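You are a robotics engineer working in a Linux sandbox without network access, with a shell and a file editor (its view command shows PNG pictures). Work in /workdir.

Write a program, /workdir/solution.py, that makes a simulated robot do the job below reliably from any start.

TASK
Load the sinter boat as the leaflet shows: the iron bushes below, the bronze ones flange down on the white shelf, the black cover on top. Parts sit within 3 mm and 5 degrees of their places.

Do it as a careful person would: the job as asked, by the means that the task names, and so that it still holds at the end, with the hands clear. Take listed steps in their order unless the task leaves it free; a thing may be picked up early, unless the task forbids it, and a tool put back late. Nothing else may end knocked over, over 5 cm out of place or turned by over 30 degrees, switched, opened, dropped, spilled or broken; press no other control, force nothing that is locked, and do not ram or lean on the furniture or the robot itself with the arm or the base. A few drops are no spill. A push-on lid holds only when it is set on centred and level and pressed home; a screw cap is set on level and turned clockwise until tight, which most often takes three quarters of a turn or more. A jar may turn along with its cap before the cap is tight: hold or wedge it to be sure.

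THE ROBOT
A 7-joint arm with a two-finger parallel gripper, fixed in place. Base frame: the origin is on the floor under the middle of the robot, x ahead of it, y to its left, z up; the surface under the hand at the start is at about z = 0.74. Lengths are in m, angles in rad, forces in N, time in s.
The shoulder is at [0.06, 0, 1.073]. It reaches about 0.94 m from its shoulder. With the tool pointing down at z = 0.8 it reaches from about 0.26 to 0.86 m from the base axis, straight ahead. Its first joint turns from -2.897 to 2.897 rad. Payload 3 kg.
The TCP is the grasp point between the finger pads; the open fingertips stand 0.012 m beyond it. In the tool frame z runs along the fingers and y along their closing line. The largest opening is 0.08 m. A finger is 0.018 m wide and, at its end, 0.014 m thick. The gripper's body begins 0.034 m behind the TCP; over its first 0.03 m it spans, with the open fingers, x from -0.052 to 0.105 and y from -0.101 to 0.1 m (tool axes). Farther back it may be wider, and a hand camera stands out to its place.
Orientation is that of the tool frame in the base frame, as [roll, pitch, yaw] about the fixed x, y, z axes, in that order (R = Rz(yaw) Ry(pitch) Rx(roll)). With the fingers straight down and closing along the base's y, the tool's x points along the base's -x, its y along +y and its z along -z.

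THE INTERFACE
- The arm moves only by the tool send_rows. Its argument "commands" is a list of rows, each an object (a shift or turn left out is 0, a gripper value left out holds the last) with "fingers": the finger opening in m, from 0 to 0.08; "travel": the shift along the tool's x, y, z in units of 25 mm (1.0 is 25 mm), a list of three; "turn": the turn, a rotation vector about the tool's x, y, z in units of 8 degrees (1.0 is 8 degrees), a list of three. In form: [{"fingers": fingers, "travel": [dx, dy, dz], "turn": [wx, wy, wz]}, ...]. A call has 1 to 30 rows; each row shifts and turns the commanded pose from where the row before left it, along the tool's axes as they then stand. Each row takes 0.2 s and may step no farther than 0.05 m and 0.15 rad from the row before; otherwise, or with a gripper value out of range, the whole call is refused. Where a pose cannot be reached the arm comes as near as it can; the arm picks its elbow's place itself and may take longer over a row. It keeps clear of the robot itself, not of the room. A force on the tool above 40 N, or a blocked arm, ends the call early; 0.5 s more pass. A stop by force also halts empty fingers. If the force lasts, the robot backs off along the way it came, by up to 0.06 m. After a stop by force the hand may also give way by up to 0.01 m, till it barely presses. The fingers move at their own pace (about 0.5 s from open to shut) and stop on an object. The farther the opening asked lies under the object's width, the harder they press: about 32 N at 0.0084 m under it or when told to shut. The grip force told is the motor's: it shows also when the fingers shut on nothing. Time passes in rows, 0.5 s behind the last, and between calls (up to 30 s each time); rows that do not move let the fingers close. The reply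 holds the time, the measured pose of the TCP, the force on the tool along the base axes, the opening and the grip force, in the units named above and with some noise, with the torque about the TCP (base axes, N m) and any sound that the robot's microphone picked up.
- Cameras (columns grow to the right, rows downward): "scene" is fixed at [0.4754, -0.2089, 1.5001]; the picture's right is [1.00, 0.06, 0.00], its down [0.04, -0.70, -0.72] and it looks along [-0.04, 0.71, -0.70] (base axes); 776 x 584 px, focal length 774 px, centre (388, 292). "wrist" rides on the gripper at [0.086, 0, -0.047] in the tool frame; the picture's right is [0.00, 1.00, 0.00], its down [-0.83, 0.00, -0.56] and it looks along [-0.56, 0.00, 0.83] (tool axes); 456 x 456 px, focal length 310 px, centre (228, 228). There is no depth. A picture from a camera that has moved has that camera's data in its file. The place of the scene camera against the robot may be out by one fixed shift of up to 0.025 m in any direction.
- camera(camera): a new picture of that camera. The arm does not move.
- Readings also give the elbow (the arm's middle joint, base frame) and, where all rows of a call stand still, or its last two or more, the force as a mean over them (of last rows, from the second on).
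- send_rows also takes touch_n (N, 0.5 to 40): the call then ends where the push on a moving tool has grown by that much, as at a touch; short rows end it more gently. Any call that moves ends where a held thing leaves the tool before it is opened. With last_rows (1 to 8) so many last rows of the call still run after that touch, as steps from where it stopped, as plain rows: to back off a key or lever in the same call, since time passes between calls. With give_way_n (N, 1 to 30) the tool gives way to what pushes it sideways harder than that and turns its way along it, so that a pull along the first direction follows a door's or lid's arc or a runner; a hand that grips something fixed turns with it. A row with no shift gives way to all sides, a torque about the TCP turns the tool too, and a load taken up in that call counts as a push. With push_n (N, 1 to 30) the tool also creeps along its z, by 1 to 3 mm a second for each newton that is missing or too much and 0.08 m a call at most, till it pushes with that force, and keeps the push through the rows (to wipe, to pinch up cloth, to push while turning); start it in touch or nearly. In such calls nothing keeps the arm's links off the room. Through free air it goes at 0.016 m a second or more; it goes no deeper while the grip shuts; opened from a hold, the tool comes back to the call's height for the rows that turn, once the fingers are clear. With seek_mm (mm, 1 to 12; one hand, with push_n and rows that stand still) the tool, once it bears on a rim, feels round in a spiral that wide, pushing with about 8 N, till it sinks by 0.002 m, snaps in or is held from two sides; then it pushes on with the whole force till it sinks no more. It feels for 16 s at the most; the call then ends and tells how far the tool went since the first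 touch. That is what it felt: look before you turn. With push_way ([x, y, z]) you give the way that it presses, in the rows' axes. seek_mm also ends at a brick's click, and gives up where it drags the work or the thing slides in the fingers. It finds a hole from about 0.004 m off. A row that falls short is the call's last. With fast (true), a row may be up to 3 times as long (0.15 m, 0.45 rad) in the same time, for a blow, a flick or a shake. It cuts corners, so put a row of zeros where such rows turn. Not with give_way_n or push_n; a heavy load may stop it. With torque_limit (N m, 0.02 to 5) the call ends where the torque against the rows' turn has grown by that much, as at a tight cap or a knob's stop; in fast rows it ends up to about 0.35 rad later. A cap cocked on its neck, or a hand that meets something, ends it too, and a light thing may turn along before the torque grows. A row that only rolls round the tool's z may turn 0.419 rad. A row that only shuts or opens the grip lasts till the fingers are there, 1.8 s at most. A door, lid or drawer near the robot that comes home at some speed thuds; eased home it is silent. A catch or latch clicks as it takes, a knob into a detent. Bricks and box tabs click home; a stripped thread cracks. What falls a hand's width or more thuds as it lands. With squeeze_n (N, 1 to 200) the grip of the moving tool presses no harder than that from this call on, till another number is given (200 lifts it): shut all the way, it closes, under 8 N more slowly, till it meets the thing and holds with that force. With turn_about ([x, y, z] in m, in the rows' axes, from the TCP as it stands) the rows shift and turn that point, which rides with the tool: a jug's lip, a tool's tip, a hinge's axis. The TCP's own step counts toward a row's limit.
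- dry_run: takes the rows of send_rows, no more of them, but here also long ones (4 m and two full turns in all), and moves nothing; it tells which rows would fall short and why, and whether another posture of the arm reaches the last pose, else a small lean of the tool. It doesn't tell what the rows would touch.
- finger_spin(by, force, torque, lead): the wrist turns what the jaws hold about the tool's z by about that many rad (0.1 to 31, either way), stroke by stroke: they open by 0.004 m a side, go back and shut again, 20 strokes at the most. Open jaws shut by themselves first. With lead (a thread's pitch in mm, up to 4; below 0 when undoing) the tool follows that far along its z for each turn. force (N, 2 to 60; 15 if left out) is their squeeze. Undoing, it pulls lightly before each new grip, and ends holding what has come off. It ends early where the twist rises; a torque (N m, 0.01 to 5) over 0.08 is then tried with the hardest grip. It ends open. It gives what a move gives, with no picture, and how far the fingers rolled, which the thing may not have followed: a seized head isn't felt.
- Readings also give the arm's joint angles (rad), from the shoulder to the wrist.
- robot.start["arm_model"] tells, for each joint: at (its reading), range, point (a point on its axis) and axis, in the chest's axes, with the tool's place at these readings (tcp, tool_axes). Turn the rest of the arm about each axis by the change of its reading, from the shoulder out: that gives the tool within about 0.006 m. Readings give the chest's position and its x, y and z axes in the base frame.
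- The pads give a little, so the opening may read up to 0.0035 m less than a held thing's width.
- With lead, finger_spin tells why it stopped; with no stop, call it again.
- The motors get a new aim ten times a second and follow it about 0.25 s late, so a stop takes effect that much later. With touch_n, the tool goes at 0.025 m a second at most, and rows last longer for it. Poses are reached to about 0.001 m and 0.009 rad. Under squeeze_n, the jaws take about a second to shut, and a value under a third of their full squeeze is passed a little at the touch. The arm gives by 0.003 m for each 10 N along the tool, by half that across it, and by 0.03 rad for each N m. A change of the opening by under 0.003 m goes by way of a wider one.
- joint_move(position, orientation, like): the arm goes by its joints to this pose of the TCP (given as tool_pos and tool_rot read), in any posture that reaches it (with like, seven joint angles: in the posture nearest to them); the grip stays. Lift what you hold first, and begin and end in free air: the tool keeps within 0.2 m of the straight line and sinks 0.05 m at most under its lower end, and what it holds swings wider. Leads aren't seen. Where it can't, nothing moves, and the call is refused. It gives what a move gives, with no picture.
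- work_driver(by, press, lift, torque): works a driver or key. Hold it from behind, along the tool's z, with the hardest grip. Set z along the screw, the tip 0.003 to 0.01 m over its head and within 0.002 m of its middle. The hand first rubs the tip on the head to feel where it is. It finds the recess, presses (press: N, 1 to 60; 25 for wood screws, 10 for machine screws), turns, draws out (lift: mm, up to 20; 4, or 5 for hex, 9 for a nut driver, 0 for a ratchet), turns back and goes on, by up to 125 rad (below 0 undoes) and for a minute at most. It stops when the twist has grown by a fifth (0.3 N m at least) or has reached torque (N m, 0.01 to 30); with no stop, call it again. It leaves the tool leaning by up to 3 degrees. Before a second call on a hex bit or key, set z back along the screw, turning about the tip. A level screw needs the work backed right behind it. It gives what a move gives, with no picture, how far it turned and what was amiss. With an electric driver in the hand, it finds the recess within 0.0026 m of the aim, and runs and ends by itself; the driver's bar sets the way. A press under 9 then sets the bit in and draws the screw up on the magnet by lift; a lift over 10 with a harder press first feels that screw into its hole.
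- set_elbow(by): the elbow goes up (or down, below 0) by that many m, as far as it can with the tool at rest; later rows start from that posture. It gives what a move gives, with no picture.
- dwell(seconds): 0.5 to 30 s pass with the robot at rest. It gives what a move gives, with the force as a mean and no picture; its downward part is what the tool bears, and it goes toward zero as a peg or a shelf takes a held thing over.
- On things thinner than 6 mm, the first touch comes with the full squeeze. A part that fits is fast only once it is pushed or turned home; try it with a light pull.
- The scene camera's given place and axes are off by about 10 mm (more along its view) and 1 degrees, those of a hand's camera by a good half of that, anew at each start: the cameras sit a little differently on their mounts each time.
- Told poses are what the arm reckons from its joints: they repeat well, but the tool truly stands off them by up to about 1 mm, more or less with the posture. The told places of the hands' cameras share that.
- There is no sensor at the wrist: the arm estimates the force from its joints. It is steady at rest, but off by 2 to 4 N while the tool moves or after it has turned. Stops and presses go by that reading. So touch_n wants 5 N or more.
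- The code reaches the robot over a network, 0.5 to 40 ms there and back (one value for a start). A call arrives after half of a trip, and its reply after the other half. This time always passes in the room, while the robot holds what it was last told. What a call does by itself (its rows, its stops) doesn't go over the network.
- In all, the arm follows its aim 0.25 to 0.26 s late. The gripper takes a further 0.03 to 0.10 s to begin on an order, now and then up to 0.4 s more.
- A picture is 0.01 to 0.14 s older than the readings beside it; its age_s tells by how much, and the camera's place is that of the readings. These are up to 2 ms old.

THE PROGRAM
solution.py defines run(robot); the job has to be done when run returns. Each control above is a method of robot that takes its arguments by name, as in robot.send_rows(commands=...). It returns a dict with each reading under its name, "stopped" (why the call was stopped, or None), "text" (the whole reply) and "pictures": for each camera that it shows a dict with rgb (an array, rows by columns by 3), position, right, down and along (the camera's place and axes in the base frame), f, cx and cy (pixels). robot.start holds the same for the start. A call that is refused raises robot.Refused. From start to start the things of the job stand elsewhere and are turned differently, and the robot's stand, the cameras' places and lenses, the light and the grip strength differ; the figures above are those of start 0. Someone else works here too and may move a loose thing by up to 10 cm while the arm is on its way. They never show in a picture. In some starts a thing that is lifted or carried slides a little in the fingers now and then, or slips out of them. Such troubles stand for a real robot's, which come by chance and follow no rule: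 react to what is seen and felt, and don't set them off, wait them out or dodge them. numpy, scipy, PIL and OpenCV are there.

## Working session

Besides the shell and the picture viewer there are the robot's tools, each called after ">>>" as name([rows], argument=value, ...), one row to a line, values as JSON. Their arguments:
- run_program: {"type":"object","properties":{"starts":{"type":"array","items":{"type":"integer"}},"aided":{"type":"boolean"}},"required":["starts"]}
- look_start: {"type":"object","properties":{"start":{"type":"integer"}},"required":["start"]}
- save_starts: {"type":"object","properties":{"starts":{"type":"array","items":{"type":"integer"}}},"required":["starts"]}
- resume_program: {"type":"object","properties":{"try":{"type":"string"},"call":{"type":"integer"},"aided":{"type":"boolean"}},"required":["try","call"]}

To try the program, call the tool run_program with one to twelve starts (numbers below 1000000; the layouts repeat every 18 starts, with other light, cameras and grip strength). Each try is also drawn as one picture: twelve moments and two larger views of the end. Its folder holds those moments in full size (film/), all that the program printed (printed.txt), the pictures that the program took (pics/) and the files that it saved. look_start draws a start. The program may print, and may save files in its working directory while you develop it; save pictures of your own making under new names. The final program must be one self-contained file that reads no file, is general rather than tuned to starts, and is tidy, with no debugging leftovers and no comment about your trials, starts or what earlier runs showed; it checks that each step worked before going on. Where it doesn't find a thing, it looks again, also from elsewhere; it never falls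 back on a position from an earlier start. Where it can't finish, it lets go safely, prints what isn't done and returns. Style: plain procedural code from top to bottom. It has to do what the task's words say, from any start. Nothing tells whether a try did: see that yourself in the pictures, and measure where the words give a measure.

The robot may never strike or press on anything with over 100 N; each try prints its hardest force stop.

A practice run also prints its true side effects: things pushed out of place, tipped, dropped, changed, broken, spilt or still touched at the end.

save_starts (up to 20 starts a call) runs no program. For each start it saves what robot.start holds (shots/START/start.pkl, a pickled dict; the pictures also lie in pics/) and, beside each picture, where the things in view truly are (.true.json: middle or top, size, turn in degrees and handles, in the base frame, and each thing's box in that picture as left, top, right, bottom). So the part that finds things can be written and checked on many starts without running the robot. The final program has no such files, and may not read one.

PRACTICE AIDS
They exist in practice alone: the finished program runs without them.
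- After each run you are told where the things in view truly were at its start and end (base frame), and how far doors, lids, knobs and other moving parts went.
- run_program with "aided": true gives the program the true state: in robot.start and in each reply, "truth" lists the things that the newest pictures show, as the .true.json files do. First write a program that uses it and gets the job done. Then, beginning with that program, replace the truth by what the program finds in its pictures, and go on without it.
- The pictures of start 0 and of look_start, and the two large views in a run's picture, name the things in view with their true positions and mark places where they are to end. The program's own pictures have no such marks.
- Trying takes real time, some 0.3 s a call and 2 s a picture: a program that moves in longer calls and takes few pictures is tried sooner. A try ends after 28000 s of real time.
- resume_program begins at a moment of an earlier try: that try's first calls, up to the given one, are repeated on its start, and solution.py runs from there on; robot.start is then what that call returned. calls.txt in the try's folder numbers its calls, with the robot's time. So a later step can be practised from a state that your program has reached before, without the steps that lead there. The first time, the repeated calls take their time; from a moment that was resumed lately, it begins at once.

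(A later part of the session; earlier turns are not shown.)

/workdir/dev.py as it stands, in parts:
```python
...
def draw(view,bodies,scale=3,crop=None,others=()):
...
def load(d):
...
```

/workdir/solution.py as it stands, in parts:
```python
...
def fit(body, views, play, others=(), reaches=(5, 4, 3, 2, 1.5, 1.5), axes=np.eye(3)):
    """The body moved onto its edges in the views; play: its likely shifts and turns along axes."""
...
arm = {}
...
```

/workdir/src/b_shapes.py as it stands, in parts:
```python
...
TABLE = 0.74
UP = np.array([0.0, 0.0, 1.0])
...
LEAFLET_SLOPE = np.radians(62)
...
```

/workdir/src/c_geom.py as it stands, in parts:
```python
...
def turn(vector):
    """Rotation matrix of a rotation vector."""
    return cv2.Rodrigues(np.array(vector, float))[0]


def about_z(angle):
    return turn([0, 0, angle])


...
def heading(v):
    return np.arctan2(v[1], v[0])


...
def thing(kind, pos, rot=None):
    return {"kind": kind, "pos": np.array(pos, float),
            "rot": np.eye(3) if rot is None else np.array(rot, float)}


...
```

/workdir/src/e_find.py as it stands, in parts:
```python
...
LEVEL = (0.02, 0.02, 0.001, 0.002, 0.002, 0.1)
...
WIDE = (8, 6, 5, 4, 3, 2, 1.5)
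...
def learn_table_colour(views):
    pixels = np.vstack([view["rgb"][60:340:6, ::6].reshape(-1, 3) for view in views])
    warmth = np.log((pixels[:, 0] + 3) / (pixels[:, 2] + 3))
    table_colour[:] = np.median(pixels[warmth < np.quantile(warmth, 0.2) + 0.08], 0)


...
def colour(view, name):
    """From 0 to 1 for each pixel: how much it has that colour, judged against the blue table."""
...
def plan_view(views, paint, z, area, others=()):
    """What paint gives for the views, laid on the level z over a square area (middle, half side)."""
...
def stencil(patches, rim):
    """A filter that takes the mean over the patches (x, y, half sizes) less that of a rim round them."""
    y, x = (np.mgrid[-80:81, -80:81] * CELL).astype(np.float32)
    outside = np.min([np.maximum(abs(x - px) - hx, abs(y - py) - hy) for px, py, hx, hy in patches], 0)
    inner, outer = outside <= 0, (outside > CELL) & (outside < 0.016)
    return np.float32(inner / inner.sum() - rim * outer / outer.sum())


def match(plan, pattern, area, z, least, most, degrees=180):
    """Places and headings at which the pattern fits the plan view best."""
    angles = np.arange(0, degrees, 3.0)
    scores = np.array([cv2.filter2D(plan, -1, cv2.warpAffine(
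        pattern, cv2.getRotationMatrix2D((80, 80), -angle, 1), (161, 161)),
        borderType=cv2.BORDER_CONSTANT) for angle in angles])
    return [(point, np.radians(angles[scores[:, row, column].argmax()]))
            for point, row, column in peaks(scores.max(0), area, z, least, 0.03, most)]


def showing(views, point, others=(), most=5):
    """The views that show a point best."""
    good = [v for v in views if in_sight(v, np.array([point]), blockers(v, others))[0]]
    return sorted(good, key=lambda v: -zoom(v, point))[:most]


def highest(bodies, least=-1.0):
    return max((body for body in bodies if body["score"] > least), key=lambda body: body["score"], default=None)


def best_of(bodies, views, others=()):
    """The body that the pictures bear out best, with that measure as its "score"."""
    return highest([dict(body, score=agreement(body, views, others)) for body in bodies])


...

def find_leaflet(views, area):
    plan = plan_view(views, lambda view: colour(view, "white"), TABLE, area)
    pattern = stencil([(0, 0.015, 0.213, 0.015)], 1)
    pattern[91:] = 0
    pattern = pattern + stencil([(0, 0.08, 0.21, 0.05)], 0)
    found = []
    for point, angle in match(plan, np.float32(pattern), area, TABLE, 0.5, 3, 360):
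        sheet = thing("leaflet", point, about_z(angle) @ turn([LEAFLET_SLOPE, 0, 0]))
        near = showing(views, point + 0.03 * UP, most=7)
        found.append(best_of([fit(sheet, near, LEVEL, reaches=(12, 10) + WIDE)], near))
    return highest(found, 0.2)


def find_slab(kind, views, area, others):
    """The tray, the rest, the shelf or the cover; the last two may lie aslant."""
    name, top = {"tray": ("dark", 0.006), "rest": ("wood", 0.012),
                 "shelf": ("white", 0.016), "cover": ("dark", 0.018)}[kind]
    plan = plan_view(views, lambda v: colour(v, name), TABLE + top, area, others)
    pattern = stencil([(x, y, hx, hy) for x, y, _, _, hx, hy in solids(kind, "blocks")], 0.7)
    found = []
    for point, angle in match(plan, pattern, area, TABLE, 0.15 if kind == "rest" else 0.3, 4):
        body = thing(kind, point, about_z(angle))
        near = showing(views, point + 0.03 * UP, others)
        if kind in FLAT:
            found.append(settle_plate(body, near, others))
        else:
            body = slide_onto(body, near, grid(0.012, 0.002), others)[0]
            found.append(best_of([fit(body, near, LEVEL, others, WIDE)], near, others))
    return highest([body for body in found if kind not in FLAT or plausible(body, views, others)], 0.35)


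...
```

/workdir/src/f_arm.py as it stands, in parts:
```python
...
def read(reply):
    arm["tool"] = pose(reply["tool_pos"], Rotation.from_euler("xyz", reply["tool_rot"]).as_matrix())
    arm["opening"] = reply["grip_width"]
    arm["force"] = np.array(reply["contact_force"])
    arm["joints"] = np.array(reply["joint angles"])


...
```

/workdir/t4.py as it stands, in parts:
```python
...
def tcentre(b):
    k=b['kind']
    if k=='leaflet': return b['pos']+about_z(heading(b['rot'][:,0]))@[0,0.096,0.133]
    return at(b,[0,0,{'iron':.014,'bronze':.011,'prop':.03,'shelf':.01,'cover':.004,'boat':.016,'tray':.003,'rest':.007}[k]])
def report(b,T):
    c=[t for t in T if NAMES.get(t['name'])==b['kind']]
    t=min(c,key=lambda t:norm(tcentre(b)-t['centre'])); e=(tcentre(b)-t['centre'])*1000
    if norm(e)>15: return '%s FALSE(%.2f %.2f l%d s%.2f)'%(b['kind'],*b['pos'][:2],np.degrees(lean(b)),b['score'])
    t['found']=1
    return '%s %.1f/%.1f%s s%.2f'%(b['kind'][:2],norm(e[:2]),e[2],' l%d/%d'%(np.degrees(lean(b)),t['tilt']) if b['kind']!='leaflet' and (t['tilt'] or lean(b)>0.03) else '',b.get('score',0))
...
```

```bash
cd /workdir && cat src/f_arm.py devwrap.py probe.py dev.py t4.py par.sh
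```

```text
# ---------------------------------------------------------------- the arm

DOWN = np.diag([-1.0, 1.0, -1.0])
SPIN_RANGE = (-1.9, 3.5)
arm = {}


class Trouble(Exception):
    """A step did not go as planned."""


def read(reply):
    arm["tool"] = pose(reply["tool_pos"], Rotation.from_euler("xyz", reply["tool_rot"]).as_matrix())
    arm["opening"] = reply["grip_width"]
    arm["force"] = np.array(reply["contact_force"])
    arm["joints"] = np.array(reply["joint angles"])


def connect(robot):
    model, chest = robot.start["arm_model"], robot.start["chest position"]
    arm.clear()
    arm.update(robot=robot, held=None, rest=np.array(model["at"]), limits=np.array(model["range"]),
               points=np.array(model["point"]) + chest, axes=unit(np.array(model["axis"])))
    read(robot.start)
    arm["home"] = arm["aim"] = arm["tool"]
    arm["shoulder"] = arm["points"][1]
    lens = make_view(robot.start["pictures"]["wrist"])
    arm["lens"] = pose(within(arm["tool"], lens["given_pos"]), arm["tool"]["rot"].T @ lens["given_rot"])


def forward(joints):
    """The tool's pose at these joint angles, and its rates of change with them."""
    rot, shift, points, axes = np.eye(3), np.zeros(3), [], []
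    for point, axis, angle in zip(arm["points"], arm["axes"], joints - arm["rest"]):
        points.append(rot @ point + shift)
        axes.append(rot @ axis)
        rot = rot @ turn(axis * angle)
        shift = points[-1] - rot @ point
    tool = pose(rot @ arm["home"]["pos"] + shift, rot @ arm["home"]["rot"])
    return tool, np.hstack([np.cross(axes, tool["pos"] - points), axes]).T


def to_polar(tool):
    """A pose as bearing, radius, height, spin and the two parts of its slant."""
    out = tool["pos"] - arm["shoulder"]
    bearing = heading(out)
    rot = about_z(-bearing) @ tool["rot"] @ DOWN.T
    axis = np.cross(UP, rot[:, 2])
    slant = unit(axis) * np.arctan2(norm(axis), rot[2, 2])
    half = np.mean(SPIN_RANGE)
    spin = half + wrap(heading((turn(-slant) @ rot)[:, 0]) - half)
    return np.array([bearing, norm(out[:2]), tool["pos"][2], spin, slant[0], slant[1]])


def from_polar(bearing, radius, height, spin=0.0, slant_side=0.0, slant_in=0.0):
    pos = arm["shoulder"] * [1, 1, 0] + about_z(bearing) @ [radius, 0, height]
    return pose(pos, about_z(bearing) @ turn([slant_side, slant_in, 0]) @ about_z(spin) @ DOWN)


def in_reach(tool):
    bearing, radius, _, spin, _, _ = to_polar(tool)
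    if not SPIN_RANGE[0] < spin < SPIN_RANGE[1] or radius < 0.24 or norm(tool["pos"] - arm["shoulder"]) > 0.95:
        return False
    low, high = arm["limits"].T + [[0.04], [-0.04]]
    joints = np.array([bearing, 2.2 * radius - 0.9, 0, 3.2 - 2.4 * radius, 0, 1.4, -spin])
    scale = np.array([1, 1, 1, 0.25, 0.25, 0.25])
    free = np.array([1, 1, 0.5, 1, 1, 1, 1])
    for _ in range(40):
        now, rates = forward(joints)
        miss = np.r_[tool["pos"] - now["pos"], turn_between(now["rot"], tool["rot"])] * scale
        if norm(miss) < 0.0005:
            return True
        rates = rates * scale[:, None] * free
        step = free * (rates.T @ np.linalg.solve(rates @ rates.T + (1e-5 + 0.02 * norm(miss)) * np.eye(6), miss))
        joints = np.clip(joints + step / max(1, 2 * np.abs(step).max()), low, high)
    return False


def between(a, b, step=0.04, angle=0.13):
    """Poses from a to b: a straight line for short ways, an arc round the robot for long ones."""
    way, twist = b["pos"] - a["pos"], turn_between(a["rot"], b["rot"])
    if norm(way[:2]) < 0.12 and norm(twist) < 0.25:
        n = int(max(norm(way) / step, norm(twist) / angle)) + 1
        return [pose(a["pos"] + way * k / n, turn(twist * k / n) @ a["rot"]) for k in range(1, n + 1)]
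    p, q = to_polar(a), to_polar(b)
    change = np.abs(q - p)
    length = norm(change[:3] * [max(p[1], q[1]), 1, 1])
    n = int(max(length / step, (change[0] + change[3] + norm(change[4:])) / angle)) + 1
    return [from_polar(*(p + (q - p) * k / n)) for k in range(1, n + 1)]


def rows_through(poses, last):
    rows = []
    for nxt in poses:
        rows.append({"travel": (within(last, nxt["pos"]) / 0.025).tolist(),
                     "turn": (turn_between(last["rot"], nxt["rot"]) @ last["rot"] / np.radians(8)).tolist()})
        last = nxt
    return rows


def send(poses, fingers=None, **options):
    """Moves the tool through the poses; tells why it stopped early, or None."""
    for first in range(0, len(poses), 30):
        part = poses[first:first + 30]
        rows = rows_through(part, arm["aim"])
        if fingers is not None:
            rows[0]["fingers"] = float(fingers)
        reply = arm["robot"].send_rows(commands=rows, **options)
        read(reply)
        miss = arm["tool"]["pos"] - part[-1]["pos"]
        twist = turn_between(part[-1]["rot"], arm["tool"]["rot"])
        if reply["stopped"] or norm(miss) > 0.012:
            arm["aim"] = arm["tool"]
            return reply["stopped"] or "fell short"
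        arm["aim"] = pose(part[-1]["pos"] + 0.5 * miss, turn(0.5 * twist) @ part[-1]["rot"])
    return None


def through(stops, step=0.04):
    poses = [arm["aim"]]
    for stop in stops:
        poses += between(poses[-1], stop, step)
    return poses[1:]


def move(*stops, fingers=None, step=0.04):
    poses = through(stops, step)
    why = send(poses + poses[-1:], fingers)
    if why:
        raise Trouble("a move stopped: %s" % why)


def snap():
    """A picture of the hand camera."""
    picture = arm["robot"].camera(camera="wrist")["pictures"]["wrist"]
    view = make_view(picture, arm["opening"])
    rot = view["given_rot"] @ arm["lens"]["rot"].T
    view["tool"] = pose(view["given_pos"] - rot @ arm["lens"]["pos"], rot)
    return view


# ---- development wrapper
import pickle as _pk, traceback as _tb, time as _tm
class _Rec:
    def __init__(s,r):
        s.r=r; s.start=r.start; s.Refused=r.Refused; s.log=[('start',{},r.start)]
    def __getattr__(s,n):
        f=getattr(s.r,n)
        def g(**k):
            r=f(**k); s.log.append((n,k,r))
            if VERBOSE and n!='camera' and (r.get('stopped') or len(k)>1 or VERBOSE>1): print('   #%d'%(len(s.log)-1),n,len(k.get('commands',[])),{a:b for a,b in k.items() if a!='commands'},r.get('clock'),r.get('tool_pos'),r.get('contact_force'),r.get('grip_width'),r.get('stopped'))
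            return r
        return g
VERBOSE=globals().get('VERBOSE',1)
_run=run
def run(robot):
    global REC
    np.set_printoptions(precision=4,suppress=True,linewidth=170)
    REC=_Rec(robot); t=_tm.time()
    try: _run(REC)
    finally:
        print('real time %.0f cpu %.0f'%(_tm.time()-t,_tm.process_time()))
        L=[]
        for n,k,r in REC.log:
            r=dict(r); r['pictures']={c:dict(p,rgb=cv2.imencode('.png',p['rgb'])[1]) for c,p in r.get('pictures',{}).items()}
            L.append((n,k,r))
        _pk.dump((L,globals().get('NOTES',[])),open('log.pkl','wb'))
def run(robot):
    connect(robot)
    arm['lens']['pos']
    sc=robot.start['pictures']['scene']
    T=robot.start['truth']; T=T['things'] if isinstance(T,dict) else T
    known={4:(0.62,-0.04),6:(0.60,-0.04),17:(0.65,-0.14)}
    b=[t for t in T if t['name']=='sinter boat base']
    if not b:
        move(from_polar(to_polar(arm['tool'])[0]*0.3,0.33,1.08,0,0,0.1)); r=robot.camera(camera='wrist'); T=r['truth']; T=T['things'] if isinstance(T,dict) else T
        b=[t for t in T if t['name']=='sinter boat base']
    boat=thing('boat',np.array(b[0]['centre'])-[0,0,0.016],about_z(np.radians(b[0]['yaw'])))
    mid=heading(boat['pos']-arm['shoulder'])
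    P=[from_polar(mid+a,0.42,1.02,0,0,0.2) for a in (-0.75,-0.45,-0.15,0.15,0.45,0.75)]+[from_polar(mid+a,0.66,1.0,0,0,0.12) for a in (0.66,0.44,0.22,0,-0.22,-0.44,-0.66)]
    for p in P:
        move(p); snap()
    yaw=heading(boat['rot'][:,1])
    for spin,pitch,d in ((-1.4,0.25,0.24),(0,-0.05,0.22),(0,0.45,0.22),(1.57,0,0.2),(1.57,0.45,0.22),(3.0,0.15,0.22)):
        rot=about_z(yaw+spin)@DOWN@turn([0,pitch,0])
        p=pose(at(boat,[0,0,0.025])-rot@(arm['lens']['pos']+d*arm['lens']['rot'][:,2]),rot)
        ok=in_reach(p)
        if ok: move(p); snap()
import pickle,glob,json,sys,time
for f in sorted(glob.glob('/workdir/src/[a-z]_*.py')): exec(compile(open(f).read(),f,'exec'))
np.set_printoptions(precision=4,suppress=True,linewidth=170)
def toolof(r): return {'pos':np.array(r['tool_pos']),'rot':Rotation.from_euler('xyz',r['tool_rot']).as_matrix()}
def draw(view,bodies,scale=3,crop=None,others=()):
    im=cv2.resize(view['rgb'].astype(np.uint8),None,fx=scale,fy=scale,interpolation=cv2.INTER_CUBIC)
    for b in bodies:
        p,px,n,_=outline(view,b,others)
        for q in px: cv2.circle(im,tuple(int(v*16) for v in (q+0.5)*scale-0.5),14,(255,0,255),-1,cv2.LINE_AA,4)
    if crop is not None:
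        c=(project(view,crop[0])*scale).astype(int);s=crop[1]
        im=cv2.copyMakeBorder(im,s,s,s,s,cv2.BORDER_CONSTANT); c=np.clip(c,0,np.array(im.shape[1::-1])-2*s); im=im[c[1]:c[1]+2*s,c[0]:c[0]+2*s]
    return im
def sheet(ims,cols,name='v/a.png'):
    h=max(i.shape[0] for i in ims);w=max(i.shape[1] for i in ims)
    M=np.zeros((h*((len(ims)+cols-1)//cols),w*cols,3),np.uint8)
    for k,i in enumerate(ims): M[k//cols*h:k//cols*h+i.shape[0],k%cols*w:k%cols*w+i.shape[1]]=i
    cv2.imwrite(name,M[...,::-1])
def cost(b,views,others=()):
    c=0;n=0
    for v in views:
        p,px,nn,_=outline(v,b,others)
        if len(p)<8: continue
        o,s=edge_offsets(v,px,nn,2); w=s; c+=(w*np.exp(-0.5*(o/0.5)**2)).sum(); n+=len(p)
    return c/max(n,1)
def scan(name,vals,fn,consts):
    src=open('/workdir/src/b_shapes.py').read()
    out=[]
    for v in vals:
        s=src
        for a,b in consts.items(): s=s.replace(a,b)
        assert name[0] in s,name
        exec(s.replace(name[0],name[1]%v),globals()); out.append(fn())
    exec(src,globals()); print(name[0],'|',' '.join('%.4f:%.3f'%(v,o) for v,o in zip(vals,out)))
NAMES={'long iron bush':'iron','flanged bronze bush':'bronze','ceramic prop':'prop','ceramic shelf':'shelf','graphite cover':'cover','sinter boat base':'boat','leaflet':'leaflet','bush carrier tray':'tray','plate rest':'rest'}
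def load(d):
    L,notes=pickle.load(open(d+'/log.pkl','rb'))
    for n,k,r in L:
        for p in r['pictures'].values(): p['rgb']=cv2.imdecode(p['rgb'],1)
    class R: start=L[0][2]
    connect(R); V=[]; truth=[]
    for i,(n,k,r) in enumerate(L):
        if 'tool_pos' in r: read(r)
        T=r.get('truth',[]); T=T['things'] if isinstance(T,dict) else T
        for t in T:
            if not any(t['name']==u['name'] and norm(np.array(t['centre'])-u['centre'])<0.004 for u in truth): truth.append(t)
        if n=='camera' and 'wrist' in r['pictures']:
            class Q:
                def camera(s,camera): return r
            arm['robot']=Q(); v=snap(); v['call']=i; V.append(v)
    return L,V,truth,notes
exec(open('dev.py').read())
cv2.setNumThreads(1); ALL=0
def tcentre(b):
    k=b['kind']
    if k=='leaflet': return b['pos']+about_z(heading(b['rot'][:,0]))@[0,0.096,0.133]
    return at(b,[0,0,{'iron':.014,'bronze':.011,'prop':.03,'shelf':.01,'cover':.004,'boat':.016,'tray':.003,'rest':.007}[k]])
def report(b,T):
    c=[t for t in T if NAMES.get(t['name'])==b['kind']]
    t=min(c,key=lambda t:norm(tcentre(b)-t['centre'])); e=(tcentre(b)-t['centre'])*1000
    if norm(e)>15: return '%s FALSE(%.2f %.2f l%d s%.2f)'%(b['kind'],*b['pos'][:2],np.degrees(lean(b)),b['score'])
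    t['found']=1
    return '%s %.1f/%.1f%s s%.2f'%(b['kind'][:2],norm(e[:2]),e[2],' l%d/%d'%(np.degrees(lean(b)),t['tilt']) if b['kind']!='leaflet' and (t['tilt'] or lean(b)>0.03) else '',b.get('score',0))
def pipeline(d):
    L,V,T,_=load(d); t0=time.time()
    mount['shift']=np.zeros(3);mount['turn']=np.eye(3)
    learn_table_colour(V[:-6])
    g=find_boat(make_view(L[0][2]['pictures']['scene']))
    boat=find_boat(showing(V[:-6],g['pos'])[0])
    boat=thing('boat',np.r_[boat['pos'][:2],0.744],about_z(heading(boat['rot'][:,0])))
    area=(boat['pos'],0.62)
    W=V[-6:]; S=[boat_in(v,boat) for v in W]
    boat,rms=calibrate(boat,W,S)
    S=[boat_in(v,boat,0.005) for v in W]
    boat,rms=calibrate(boat,W,S)
    print(d[5:],'cal %.2f'%min(s['score'] for s in S),'rms %.2f'%rms,end=' ')
    th=[boat,thing('fixture',boat['pos']-0.004*UP,boat['rot']),find_leaflet(V,area)]
    for k in('shelf','cover','tray','rest'):
        b=find_slab(k,V,area,th)
        if b: th.append(b)
    t1=time.time()
    for k in('prop','bronze','iron'): th+=find_round(k,V,area,th)
    [report(b,T) for b in th if b['kind']!='fixture']; print('   ','; '.join(report(b,T) for b in th if b['kind']!='fixture' and (ALL or 'FALSE' in report(b,T) or b['kind'] in('boat','leaflet','iron') or b['score']<0.55 or lean(b)>.03)),'MISSED',[(t['name'],t['centre']) for t in T if 'found' not in t and t['name'] in NAMES],'%.1f %.1f'%(t1-t0,time.time()-t1))
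    return V,th,T
if __name__=='__main__':
    for d in (sys.argv[1:] or sorted(glob.glob('runs/00[67]_start*'))): pipeline(d)
#!/bin/bash
s=$1; shift; printf '%s\n' "$@" | OMP_NUM_THREADS=1 OPENBLAS_NUM_THREADS=1 xargs -P2 -I{} sh -c "python3 $s {} 2>&1 | cat > /tmp/par_\$\$.txt; cat /tmp/par_\$\$.txt"
```

View /workdir/start0/pics/000_scene.png

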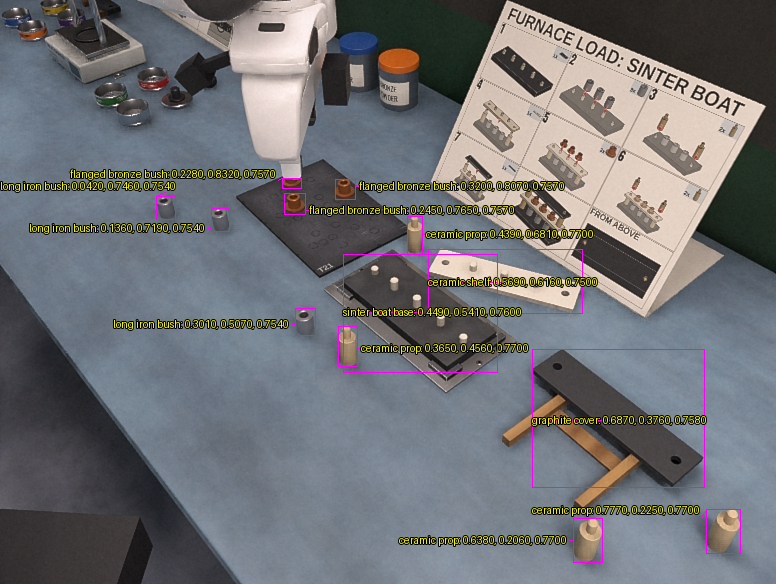

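```bash
cd /workdir && cat t5.py; ls runs shots; cat shots/0/pics/*scene*.true.json | head -c 2500
```

```text
exec(open('dev.py').read())
ims=[]
for d in ['runs/007_start7','runs/007_start13','runs/007_start8']:
    L,V,T,_=load(d); learn_table_colour(V[:-6])
    b=[t for t in T if t['name']=='sinter boat base'][0]; area=(np.array(b['centre']),0.62)
    ims.append(np.dstack([plan_view(V,lambda v:v['rgb'][...,c],0.756,area) for c in range(3)]).astype(np.uint8))
    ims.append((np.dstack([plan_view(V,lambda v:colour(v,c),0.756,area) for c in('white','dark','table')])*255).astype(np.uint8))
    ims.append((np.dstack([plan_view(V,busy_spots,0.756,area)*2]*3).clip(0,1)*255).astype(np.uint8))
    v=V[9]; colour(v,'white'); l=[t for t in T if t['name']=='leaflet'][0]
    P=np.array(l['centre'])+about_z(np.radians(l['yaw']))@[0,-0.092,-0.125]+np.outer(np.linspace(-.1,.1,5),about_z(np.radians(l['yaw']))[:,0])
    print(np.array([sample(s,project(v,P)) for s in v['shades']]).round(2).tolist())
sheet(ims,3)
runs:
003_start0
004_start0
005_start0
006_start1
006_start4
007_start0
007_start11
007_start13
007_start15
007_start2
007_start3
007_start5
007_start6
007_start7
007_start8

shots:
0
1
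10
1000
11
12
13
14
15
16
17
18
19
2
25
26
3
33
4
5
5003
6
7
8
9
{"time_s": 0.0, "things": [{"name": "long iron bush", "centre": [0.301, 0.507, 0.754], "size": [0.024, 0.024, 0.028], "yaw": 37.0, "tilt": 0, "foot_top_z": [0.74, 0.768], "box": [295, 308, 315, 335]}, {"name": "flanged bronze bush", "centre": [0.245, 0.765, 0.757], "size": [0.032, 0.032, 0.022], "yaw": -21.0, "tilt": 0, "foot_top_z": [0.746, 0.768], "box": [284, 193, 305, 214]}, {"name": "long iron bush", "centre": [0.136, 0.719, 0.754], "size": [0.024, 0.024, 0.028], "yaw": -171.0, "tilt": 0, "foot_top_z": [0.74, 0.768], "box": [211, 208, 229, 231]}, {"name": "flanged bronze bush", "centre": [0.32, 0.807, 0.757], "size": [0.032, 0.032, 0.022], "yaw": -138.0, "tilt": 0, "foot_top_z": [0.746, 0.768], "box": [335, 179, 355, 199]}, {"name": "long iron bush", "centre": [0.042, 0.746, 0.754], "size": [0.024, 0.024, 0.028], "yaw": -136.0, "tilt": 0, "foot_top_z": [0.74, 0.768], "box": [156, 196, 175, 219]}, {"name": "flanged bronze bush", "centre": [0.228, 0.832, 0.757], "size": [0.032, 0.032, 0.022], "yaw": 62.0, "tilt": 0, "foot_top_z": [0.746, 0.768], "box": [282, 178, 301, 188]}, {"name": "ceramic prop", "centre": [0.439, 0.681, 0.77], "size": [0.022, 0.022, 0.06], "yaw": 100.0, "tilt": 0, "foot_top_z": [0.74, 0.8], "box": [407, 216, 422, 254]}, {"name": "ceramic prop", "centre": [0.638, 0.206, 0.77], "size": [0.022, 0.022, 0.06], "yaw": -131.0, "tilt": 0, "foot_top_z": [0.74, 0.8], "box": [573, 518, 602, 562]}, {"name": "ceramic prop", "centre": [0.777, 0.225, 0.77], "size": [0.022, 0.022, 0.06], "yaw": -113.0, "tilt": 0, "foot_top_z": [0.74, 0.8], "box": [706, 509, 740, 553]}, {"name": "ceramic prop", "centre": [0.365, 0.456, 0.77], "size": [0.022, 0.022, 0.06], "yaw": 94.0, "tilt": 0, "foot_top_z": [0.74,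 0.8], "box": [338, 326, 357, 366]}, {"name": "ceramic shelf", "centre": [0.569, 0.616, 0.75], "size": [0.21, 0.054, 0.02], "yaw": -19.0, "tilt": 0, "foot_top_z": [0.74, 0.76], "box": [428, 249, 582, 313]}, {"name": "graphite cover", "centre": [0.687, 0.376, 0.758], "size": [0.21, 0.054, 0.008], "yaw": -48.0, "tilt": 0, "foot_top_z": [0.754, 0.762], "box": [532, 349, 704, 487]}, {"name": "sinter boat base", "centre": [0.449, 0.541, 0.76], "size": [0.21, 0.09, 0.032], "yaw": -45.0, "tilt": 0, "foot_top_z": [0.744, 0.776], "box": [343, 254, 497, 372]}]}
```

```bash
cd /workdir && python3 - <<'E'
s=open('src/e_find.py').read()
s=s.replace('''def match(plan, pattern, area, z, least, most, degrees=180):
    """Places and headings at which the pattern fits the plan view best."""
    angles = np.arange(0, degrees, 3.0)
''','''def match(plan, pattern, area, z, least, most, angles=np.arange(0, 180, 3.0)):
    """Places and headings at which the pattern fits the plan view best."""
''')
a=s.index('def find_leaflet'); b=s.index('def find_slab')
s=s[:a]+'''def find_leaflet(views, area):
    """The leaflet, by its lower edge, which faces the robot."""
    plan = plan_view(views, lambda view: colour(view, "white"), TABLE, area)
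    pattern = stencil([(0, 0.018, 0.213, 0.018)], 1.5)
    pattern[88:] = np.maximum(pattern[88:], 0)
    angles = np.degrees(heading(area[0])) - 90 + np.arange(-48, 49, 2.0)
    found = []
    for point, angle in match(plan, pattern, area, TABLE, 0.4, 3, angles):
        sheet = thing("leaflet", point, about_z(angle) @ turn([LEAFLET_SLOPE, 0, 0]))
        near = showing(views, point + 0.03 * UP, most=7)
        found.append(best_of([fit(sheet, near, LEVEL, reaches=(12, 10) + WIDE)], near))
    return highest(found, 0.2)


'''+s[b:]
open('src/e_find.py','w').write(s)
E
cat > t6.py <<'E'
exec(open('t4.py').read().split("if __name__")[0])
for d in sys.argv[1:]:
    L,V,T,_=load(d); learn_table_colour(V[:-6])
    b=[t for t in T if t['name']=='sinter boat base'][0]; area=(np.array(b['centre']),0.62)
    l=find_leaflet(V,area); print(d,report(l,T) if l else None)
E
./par.sh t6.py runs/00[67]_start*
```

```text
runs/006_start1 le 4.8/1.7 s0.63
runs/006_start4 le 6.8/0.6 s0.68
runs/007_start0 leaflet FALSE(0.61 0.72 l61 s0.54)
runs/007_start11 le 6.4/1.2 s0.72
runs/007_start15 le 3.4/0.1 s0.57
runs/007_start13 le 2.2/2.3 s0.57
runs/007_start2 le 6.5/-0.3 s0.76
runs/007_start3 le 7.9/3.2 s0.72
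runs/007_start5 leaflet FALSE(0.88 -0.05 l62 s0.45)
runs/007_start6 le 3.0/3.6 s0.68
runs/007_start7 le 9.7/0.8 s0.52
runs/007_start8 le 3.2/4.9 s0.71
```

```bash
cd /workdir && cat > t7.py <<'E'
exec(open('t4.py').read().split("if __name__")[0])
ims=[]
for d in ['runs/007_start0','runs/007_start5']:
    L,V,T,_=load(d); learn_table_colour(V[:-6])
    b=[t for t in T if t['name']=='sinter boat base'][0]; area=(np.array(b['centre']),0.62)
    l=find_leaflet(V,area); print(tcentre(l),np.degrees(heading(l['rot'][:,0])),[t for t in T if t['name']=='leaflet'][0])
    v=showing(V,l['pos'])[0]; ims.append(draw(v,[l],1))
sheet(ims,2)
E
python3 t7.py
```

```text
[0.6769 0.7873 0.8741] -44.8435517801223 {'name': 'leaflet', 'centre': [0.674, 0.766, 0.873], 'size': [0.42, 0.193, 0.265], 'yaw': -45.0, 'tilt': 0, 'foot_top_z': [0.74, 1.005]}
[ 0.9791 -0.0439  0.8737] -87.39281802576119 {'name': 'leaflet', 'centre': [0.965, -0.05, 0.873], 'size': [0.42, 0.193, 0.265], 'yaw': -88.0, 'tilt': 0, 'foot_top_z': [0.74, 1.005]}
```

View /workdir/v/a.png

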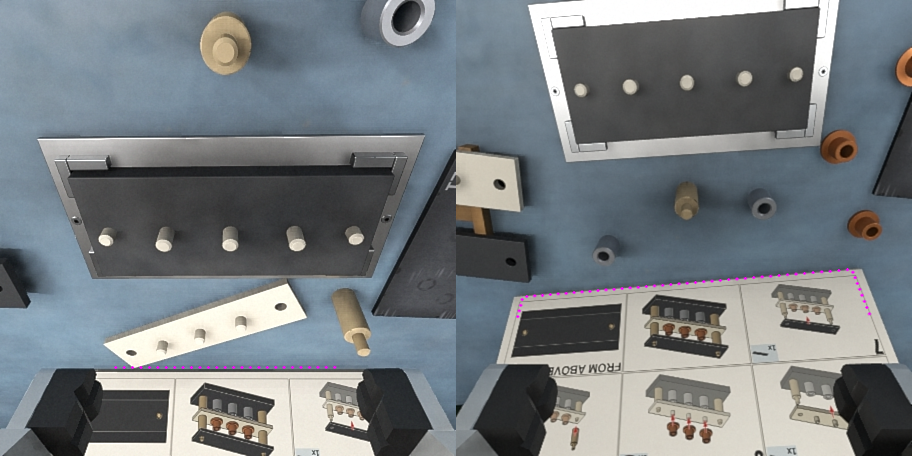

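```bash
cd /workdir && python3 - <<'E'
import json,glob,numpy as np
for s in range(18):
    T={}
    for f in glob.glob('shots/%d/pics/*.true.json'%s):
        for t in json.load(open(f))['things']: T[t['name']]=t
    o='%2d'%s
    for n in('ceramic shelf','graphite cover','plate rest'):
        if n in T:
            t=T[n];c=np.array(t['centre']);d=c[:2]-[0.06,0];b=np.degrees(np.arctan2(d[1],d[0]))
            o+=' | %s (%.2f %.2f %.3f) r%.3f rel%4d T%d'%(n[-5:],*c,np.hypot(*d),(t['yaw']-b+90)%180-90,t['tilt'])
    print(o)
E
python3 - <<'E'
exec(open('/workdir/dev.py').read())
L,V,T,_=load('/workdir/runs/007_start7'); print(arm['points'],arm['axes'],arm['limits'],arm['home'],arm['lens'])
E
```

```text
 0 | shelf (0.57 0.62 0.750) r0.799 rel -69 T0 | cover (0.69 0.38 0.758) r0.731 rel -78 T0
 1 | shelf (0.69 -0.39 0.760) r0.744 rel -57 T5 | cover (0.76 -0.28 0.758) r0.751 rel -59 T0 |  rest (0.71 -0.28 0.747) r0.712 rel -57 T0
 2 | shelf (0.73 0.06 0.750) r0.673 rel -59 T0 | cover (0.84 0.34 0.758) r0.848 rel -73 T0
 3 | shelf (0.70 -0.23 0.764) r0.684 rel -52 T0 | cover (0.79 -0.20 0.758) r0.758 rel -56 T0
 4 | shelf (0.45 -0.26 0.750) r0.469 rel -21 T0 | cover (0.74 -0.29 0.758) r0.745 rel -65 T0
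 5 | shelf (0.71 -0.31 0.764) r0.719 rel -75 T0 | cover (0.80 -0.33 0.758) r0.808 rel -77 T0
 6 | shelf (0.63 -0.31 0.764) r0.648 rel -88 T0 | cover (0.71 -0.35 0.758) r0.738 rel -88 T0
 7 | shelf (0.54 -0.44 0.760) r0.651 rel  18 T23 | cover (0.71 -0.41 0.758) r0.772 rel -72 T0
 8 | shelf (0.72 -0.33 0.764) r0.739 rel -65 T0 | cover (0.81 -0.33 0.758) r0.821 rel -68 T0
 9 | shelf (0.53 -0.40 0.750) r0.617 rel  21 T0 | cover (0.79 -0.25 0.758) r0.774 rel -66 T0 |  rest (0.75 -0.26 0.747) r0.733 rel -65 T0
10 | shelf (0.55 -0.33 0.750) r0.591 rel -59 T0 | cover (0.71 -0.30 0.758) r0.720 rel -55 T0 |  rest (0.67 -0.31 0.747) r0.682 rel -53 T0
11 | shelf (0.52 -0.63 0.758) r0.782 rel  17 T20 | cover (0.61 -0.51 0.758) r0.750 rel -23 T0 |  rest (0.57 -0.53 0.747) r0.733 rel -20 T0
12 | shelf (0.67 -0.29 0.764) r0.681 rel -64 T0 | cover (0.76 -0.30 0.758) r0.764 rel -67 T0 |  rest (0.72 -0.29 0.747) r0.722 rel -65 T0
13 | shelf (0.56 -0.38 0.750) r0.629 rel -19 T0 | cover (0.80 -0.22 0.758) r0.768 rel -73 T0
14 | shelf (0.61 -0.27 0.764) r0.615 rel -44 T0 | cover (0.70 -0.24 0.758) r0.681 rel -49 T0
15 | shelf (0.49 -0.01 0.750) r0.430 rel  88 T0 | cover (0.73 -0.32 0.758) r0.740 rel -63 T0 |  rest (0.68 -0.32 0.747) r0.700 rel -61 T0
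16 | shelf (0.72 -0.34 0.764) r0.749 rel -56 T0 | cover (0.81 -0.34 0.758) r0.825 rel -59 T0
17 | shelf (0.69 -0.44 0.764) r0.770 rel -35 T0 | cover (0.77 -0.38 0.758) r0.808 rel -41 T0
[[ 0.06    0.      1.0729]
 [ 0.06    0.      1.0729]
 [-0.1364 -0.0752  1.3088]
 [-0.0751 -0.0647  1.3631]
 [ 0.2949  0.04    1.2835]
 [ 0.2949  0.04    1.2835]
 [ 0.379   0.0658  1.1765]] [[ 0.      0.      1.    ]
 [-0.3575  0.9339  0.    ]
 [-0.6214 -0.2379  0.7465]
 [-0.2514  0.963   0.0976]
 [ 0.8748  0.2692 -0.4028]
 [-0.2943  0.9557 -0.0005]
 [-0.0003 -0.0006 -1.    ]] [[-2.8623  2.8623]
 [-1.7279  1.7279]
 [-2.8623  2.8623]
 [ 0.1047  3.0369]
 [-2.8623  2.8623]
 [-0.576   3.1241]
 [-3.6477  2.0769]] {'pos': array([0.379 , 0.0657, 1.0767]), 'rot': array([[-1.    , -0.0016,  0.    ],
       [-0.0016,  1.    , -0.0006],
       [ 0.    , -0.0006, -1.    ]])} {'pos': array([ 0.0863, -0.0003, -0.0468]), 'rot': array([[ 0.0007, -0.8274, -0.5615],
       [ 1.    , -0.0001,  0.0013],
       [-0.0011, -0.5615,  0.8274]])}
```

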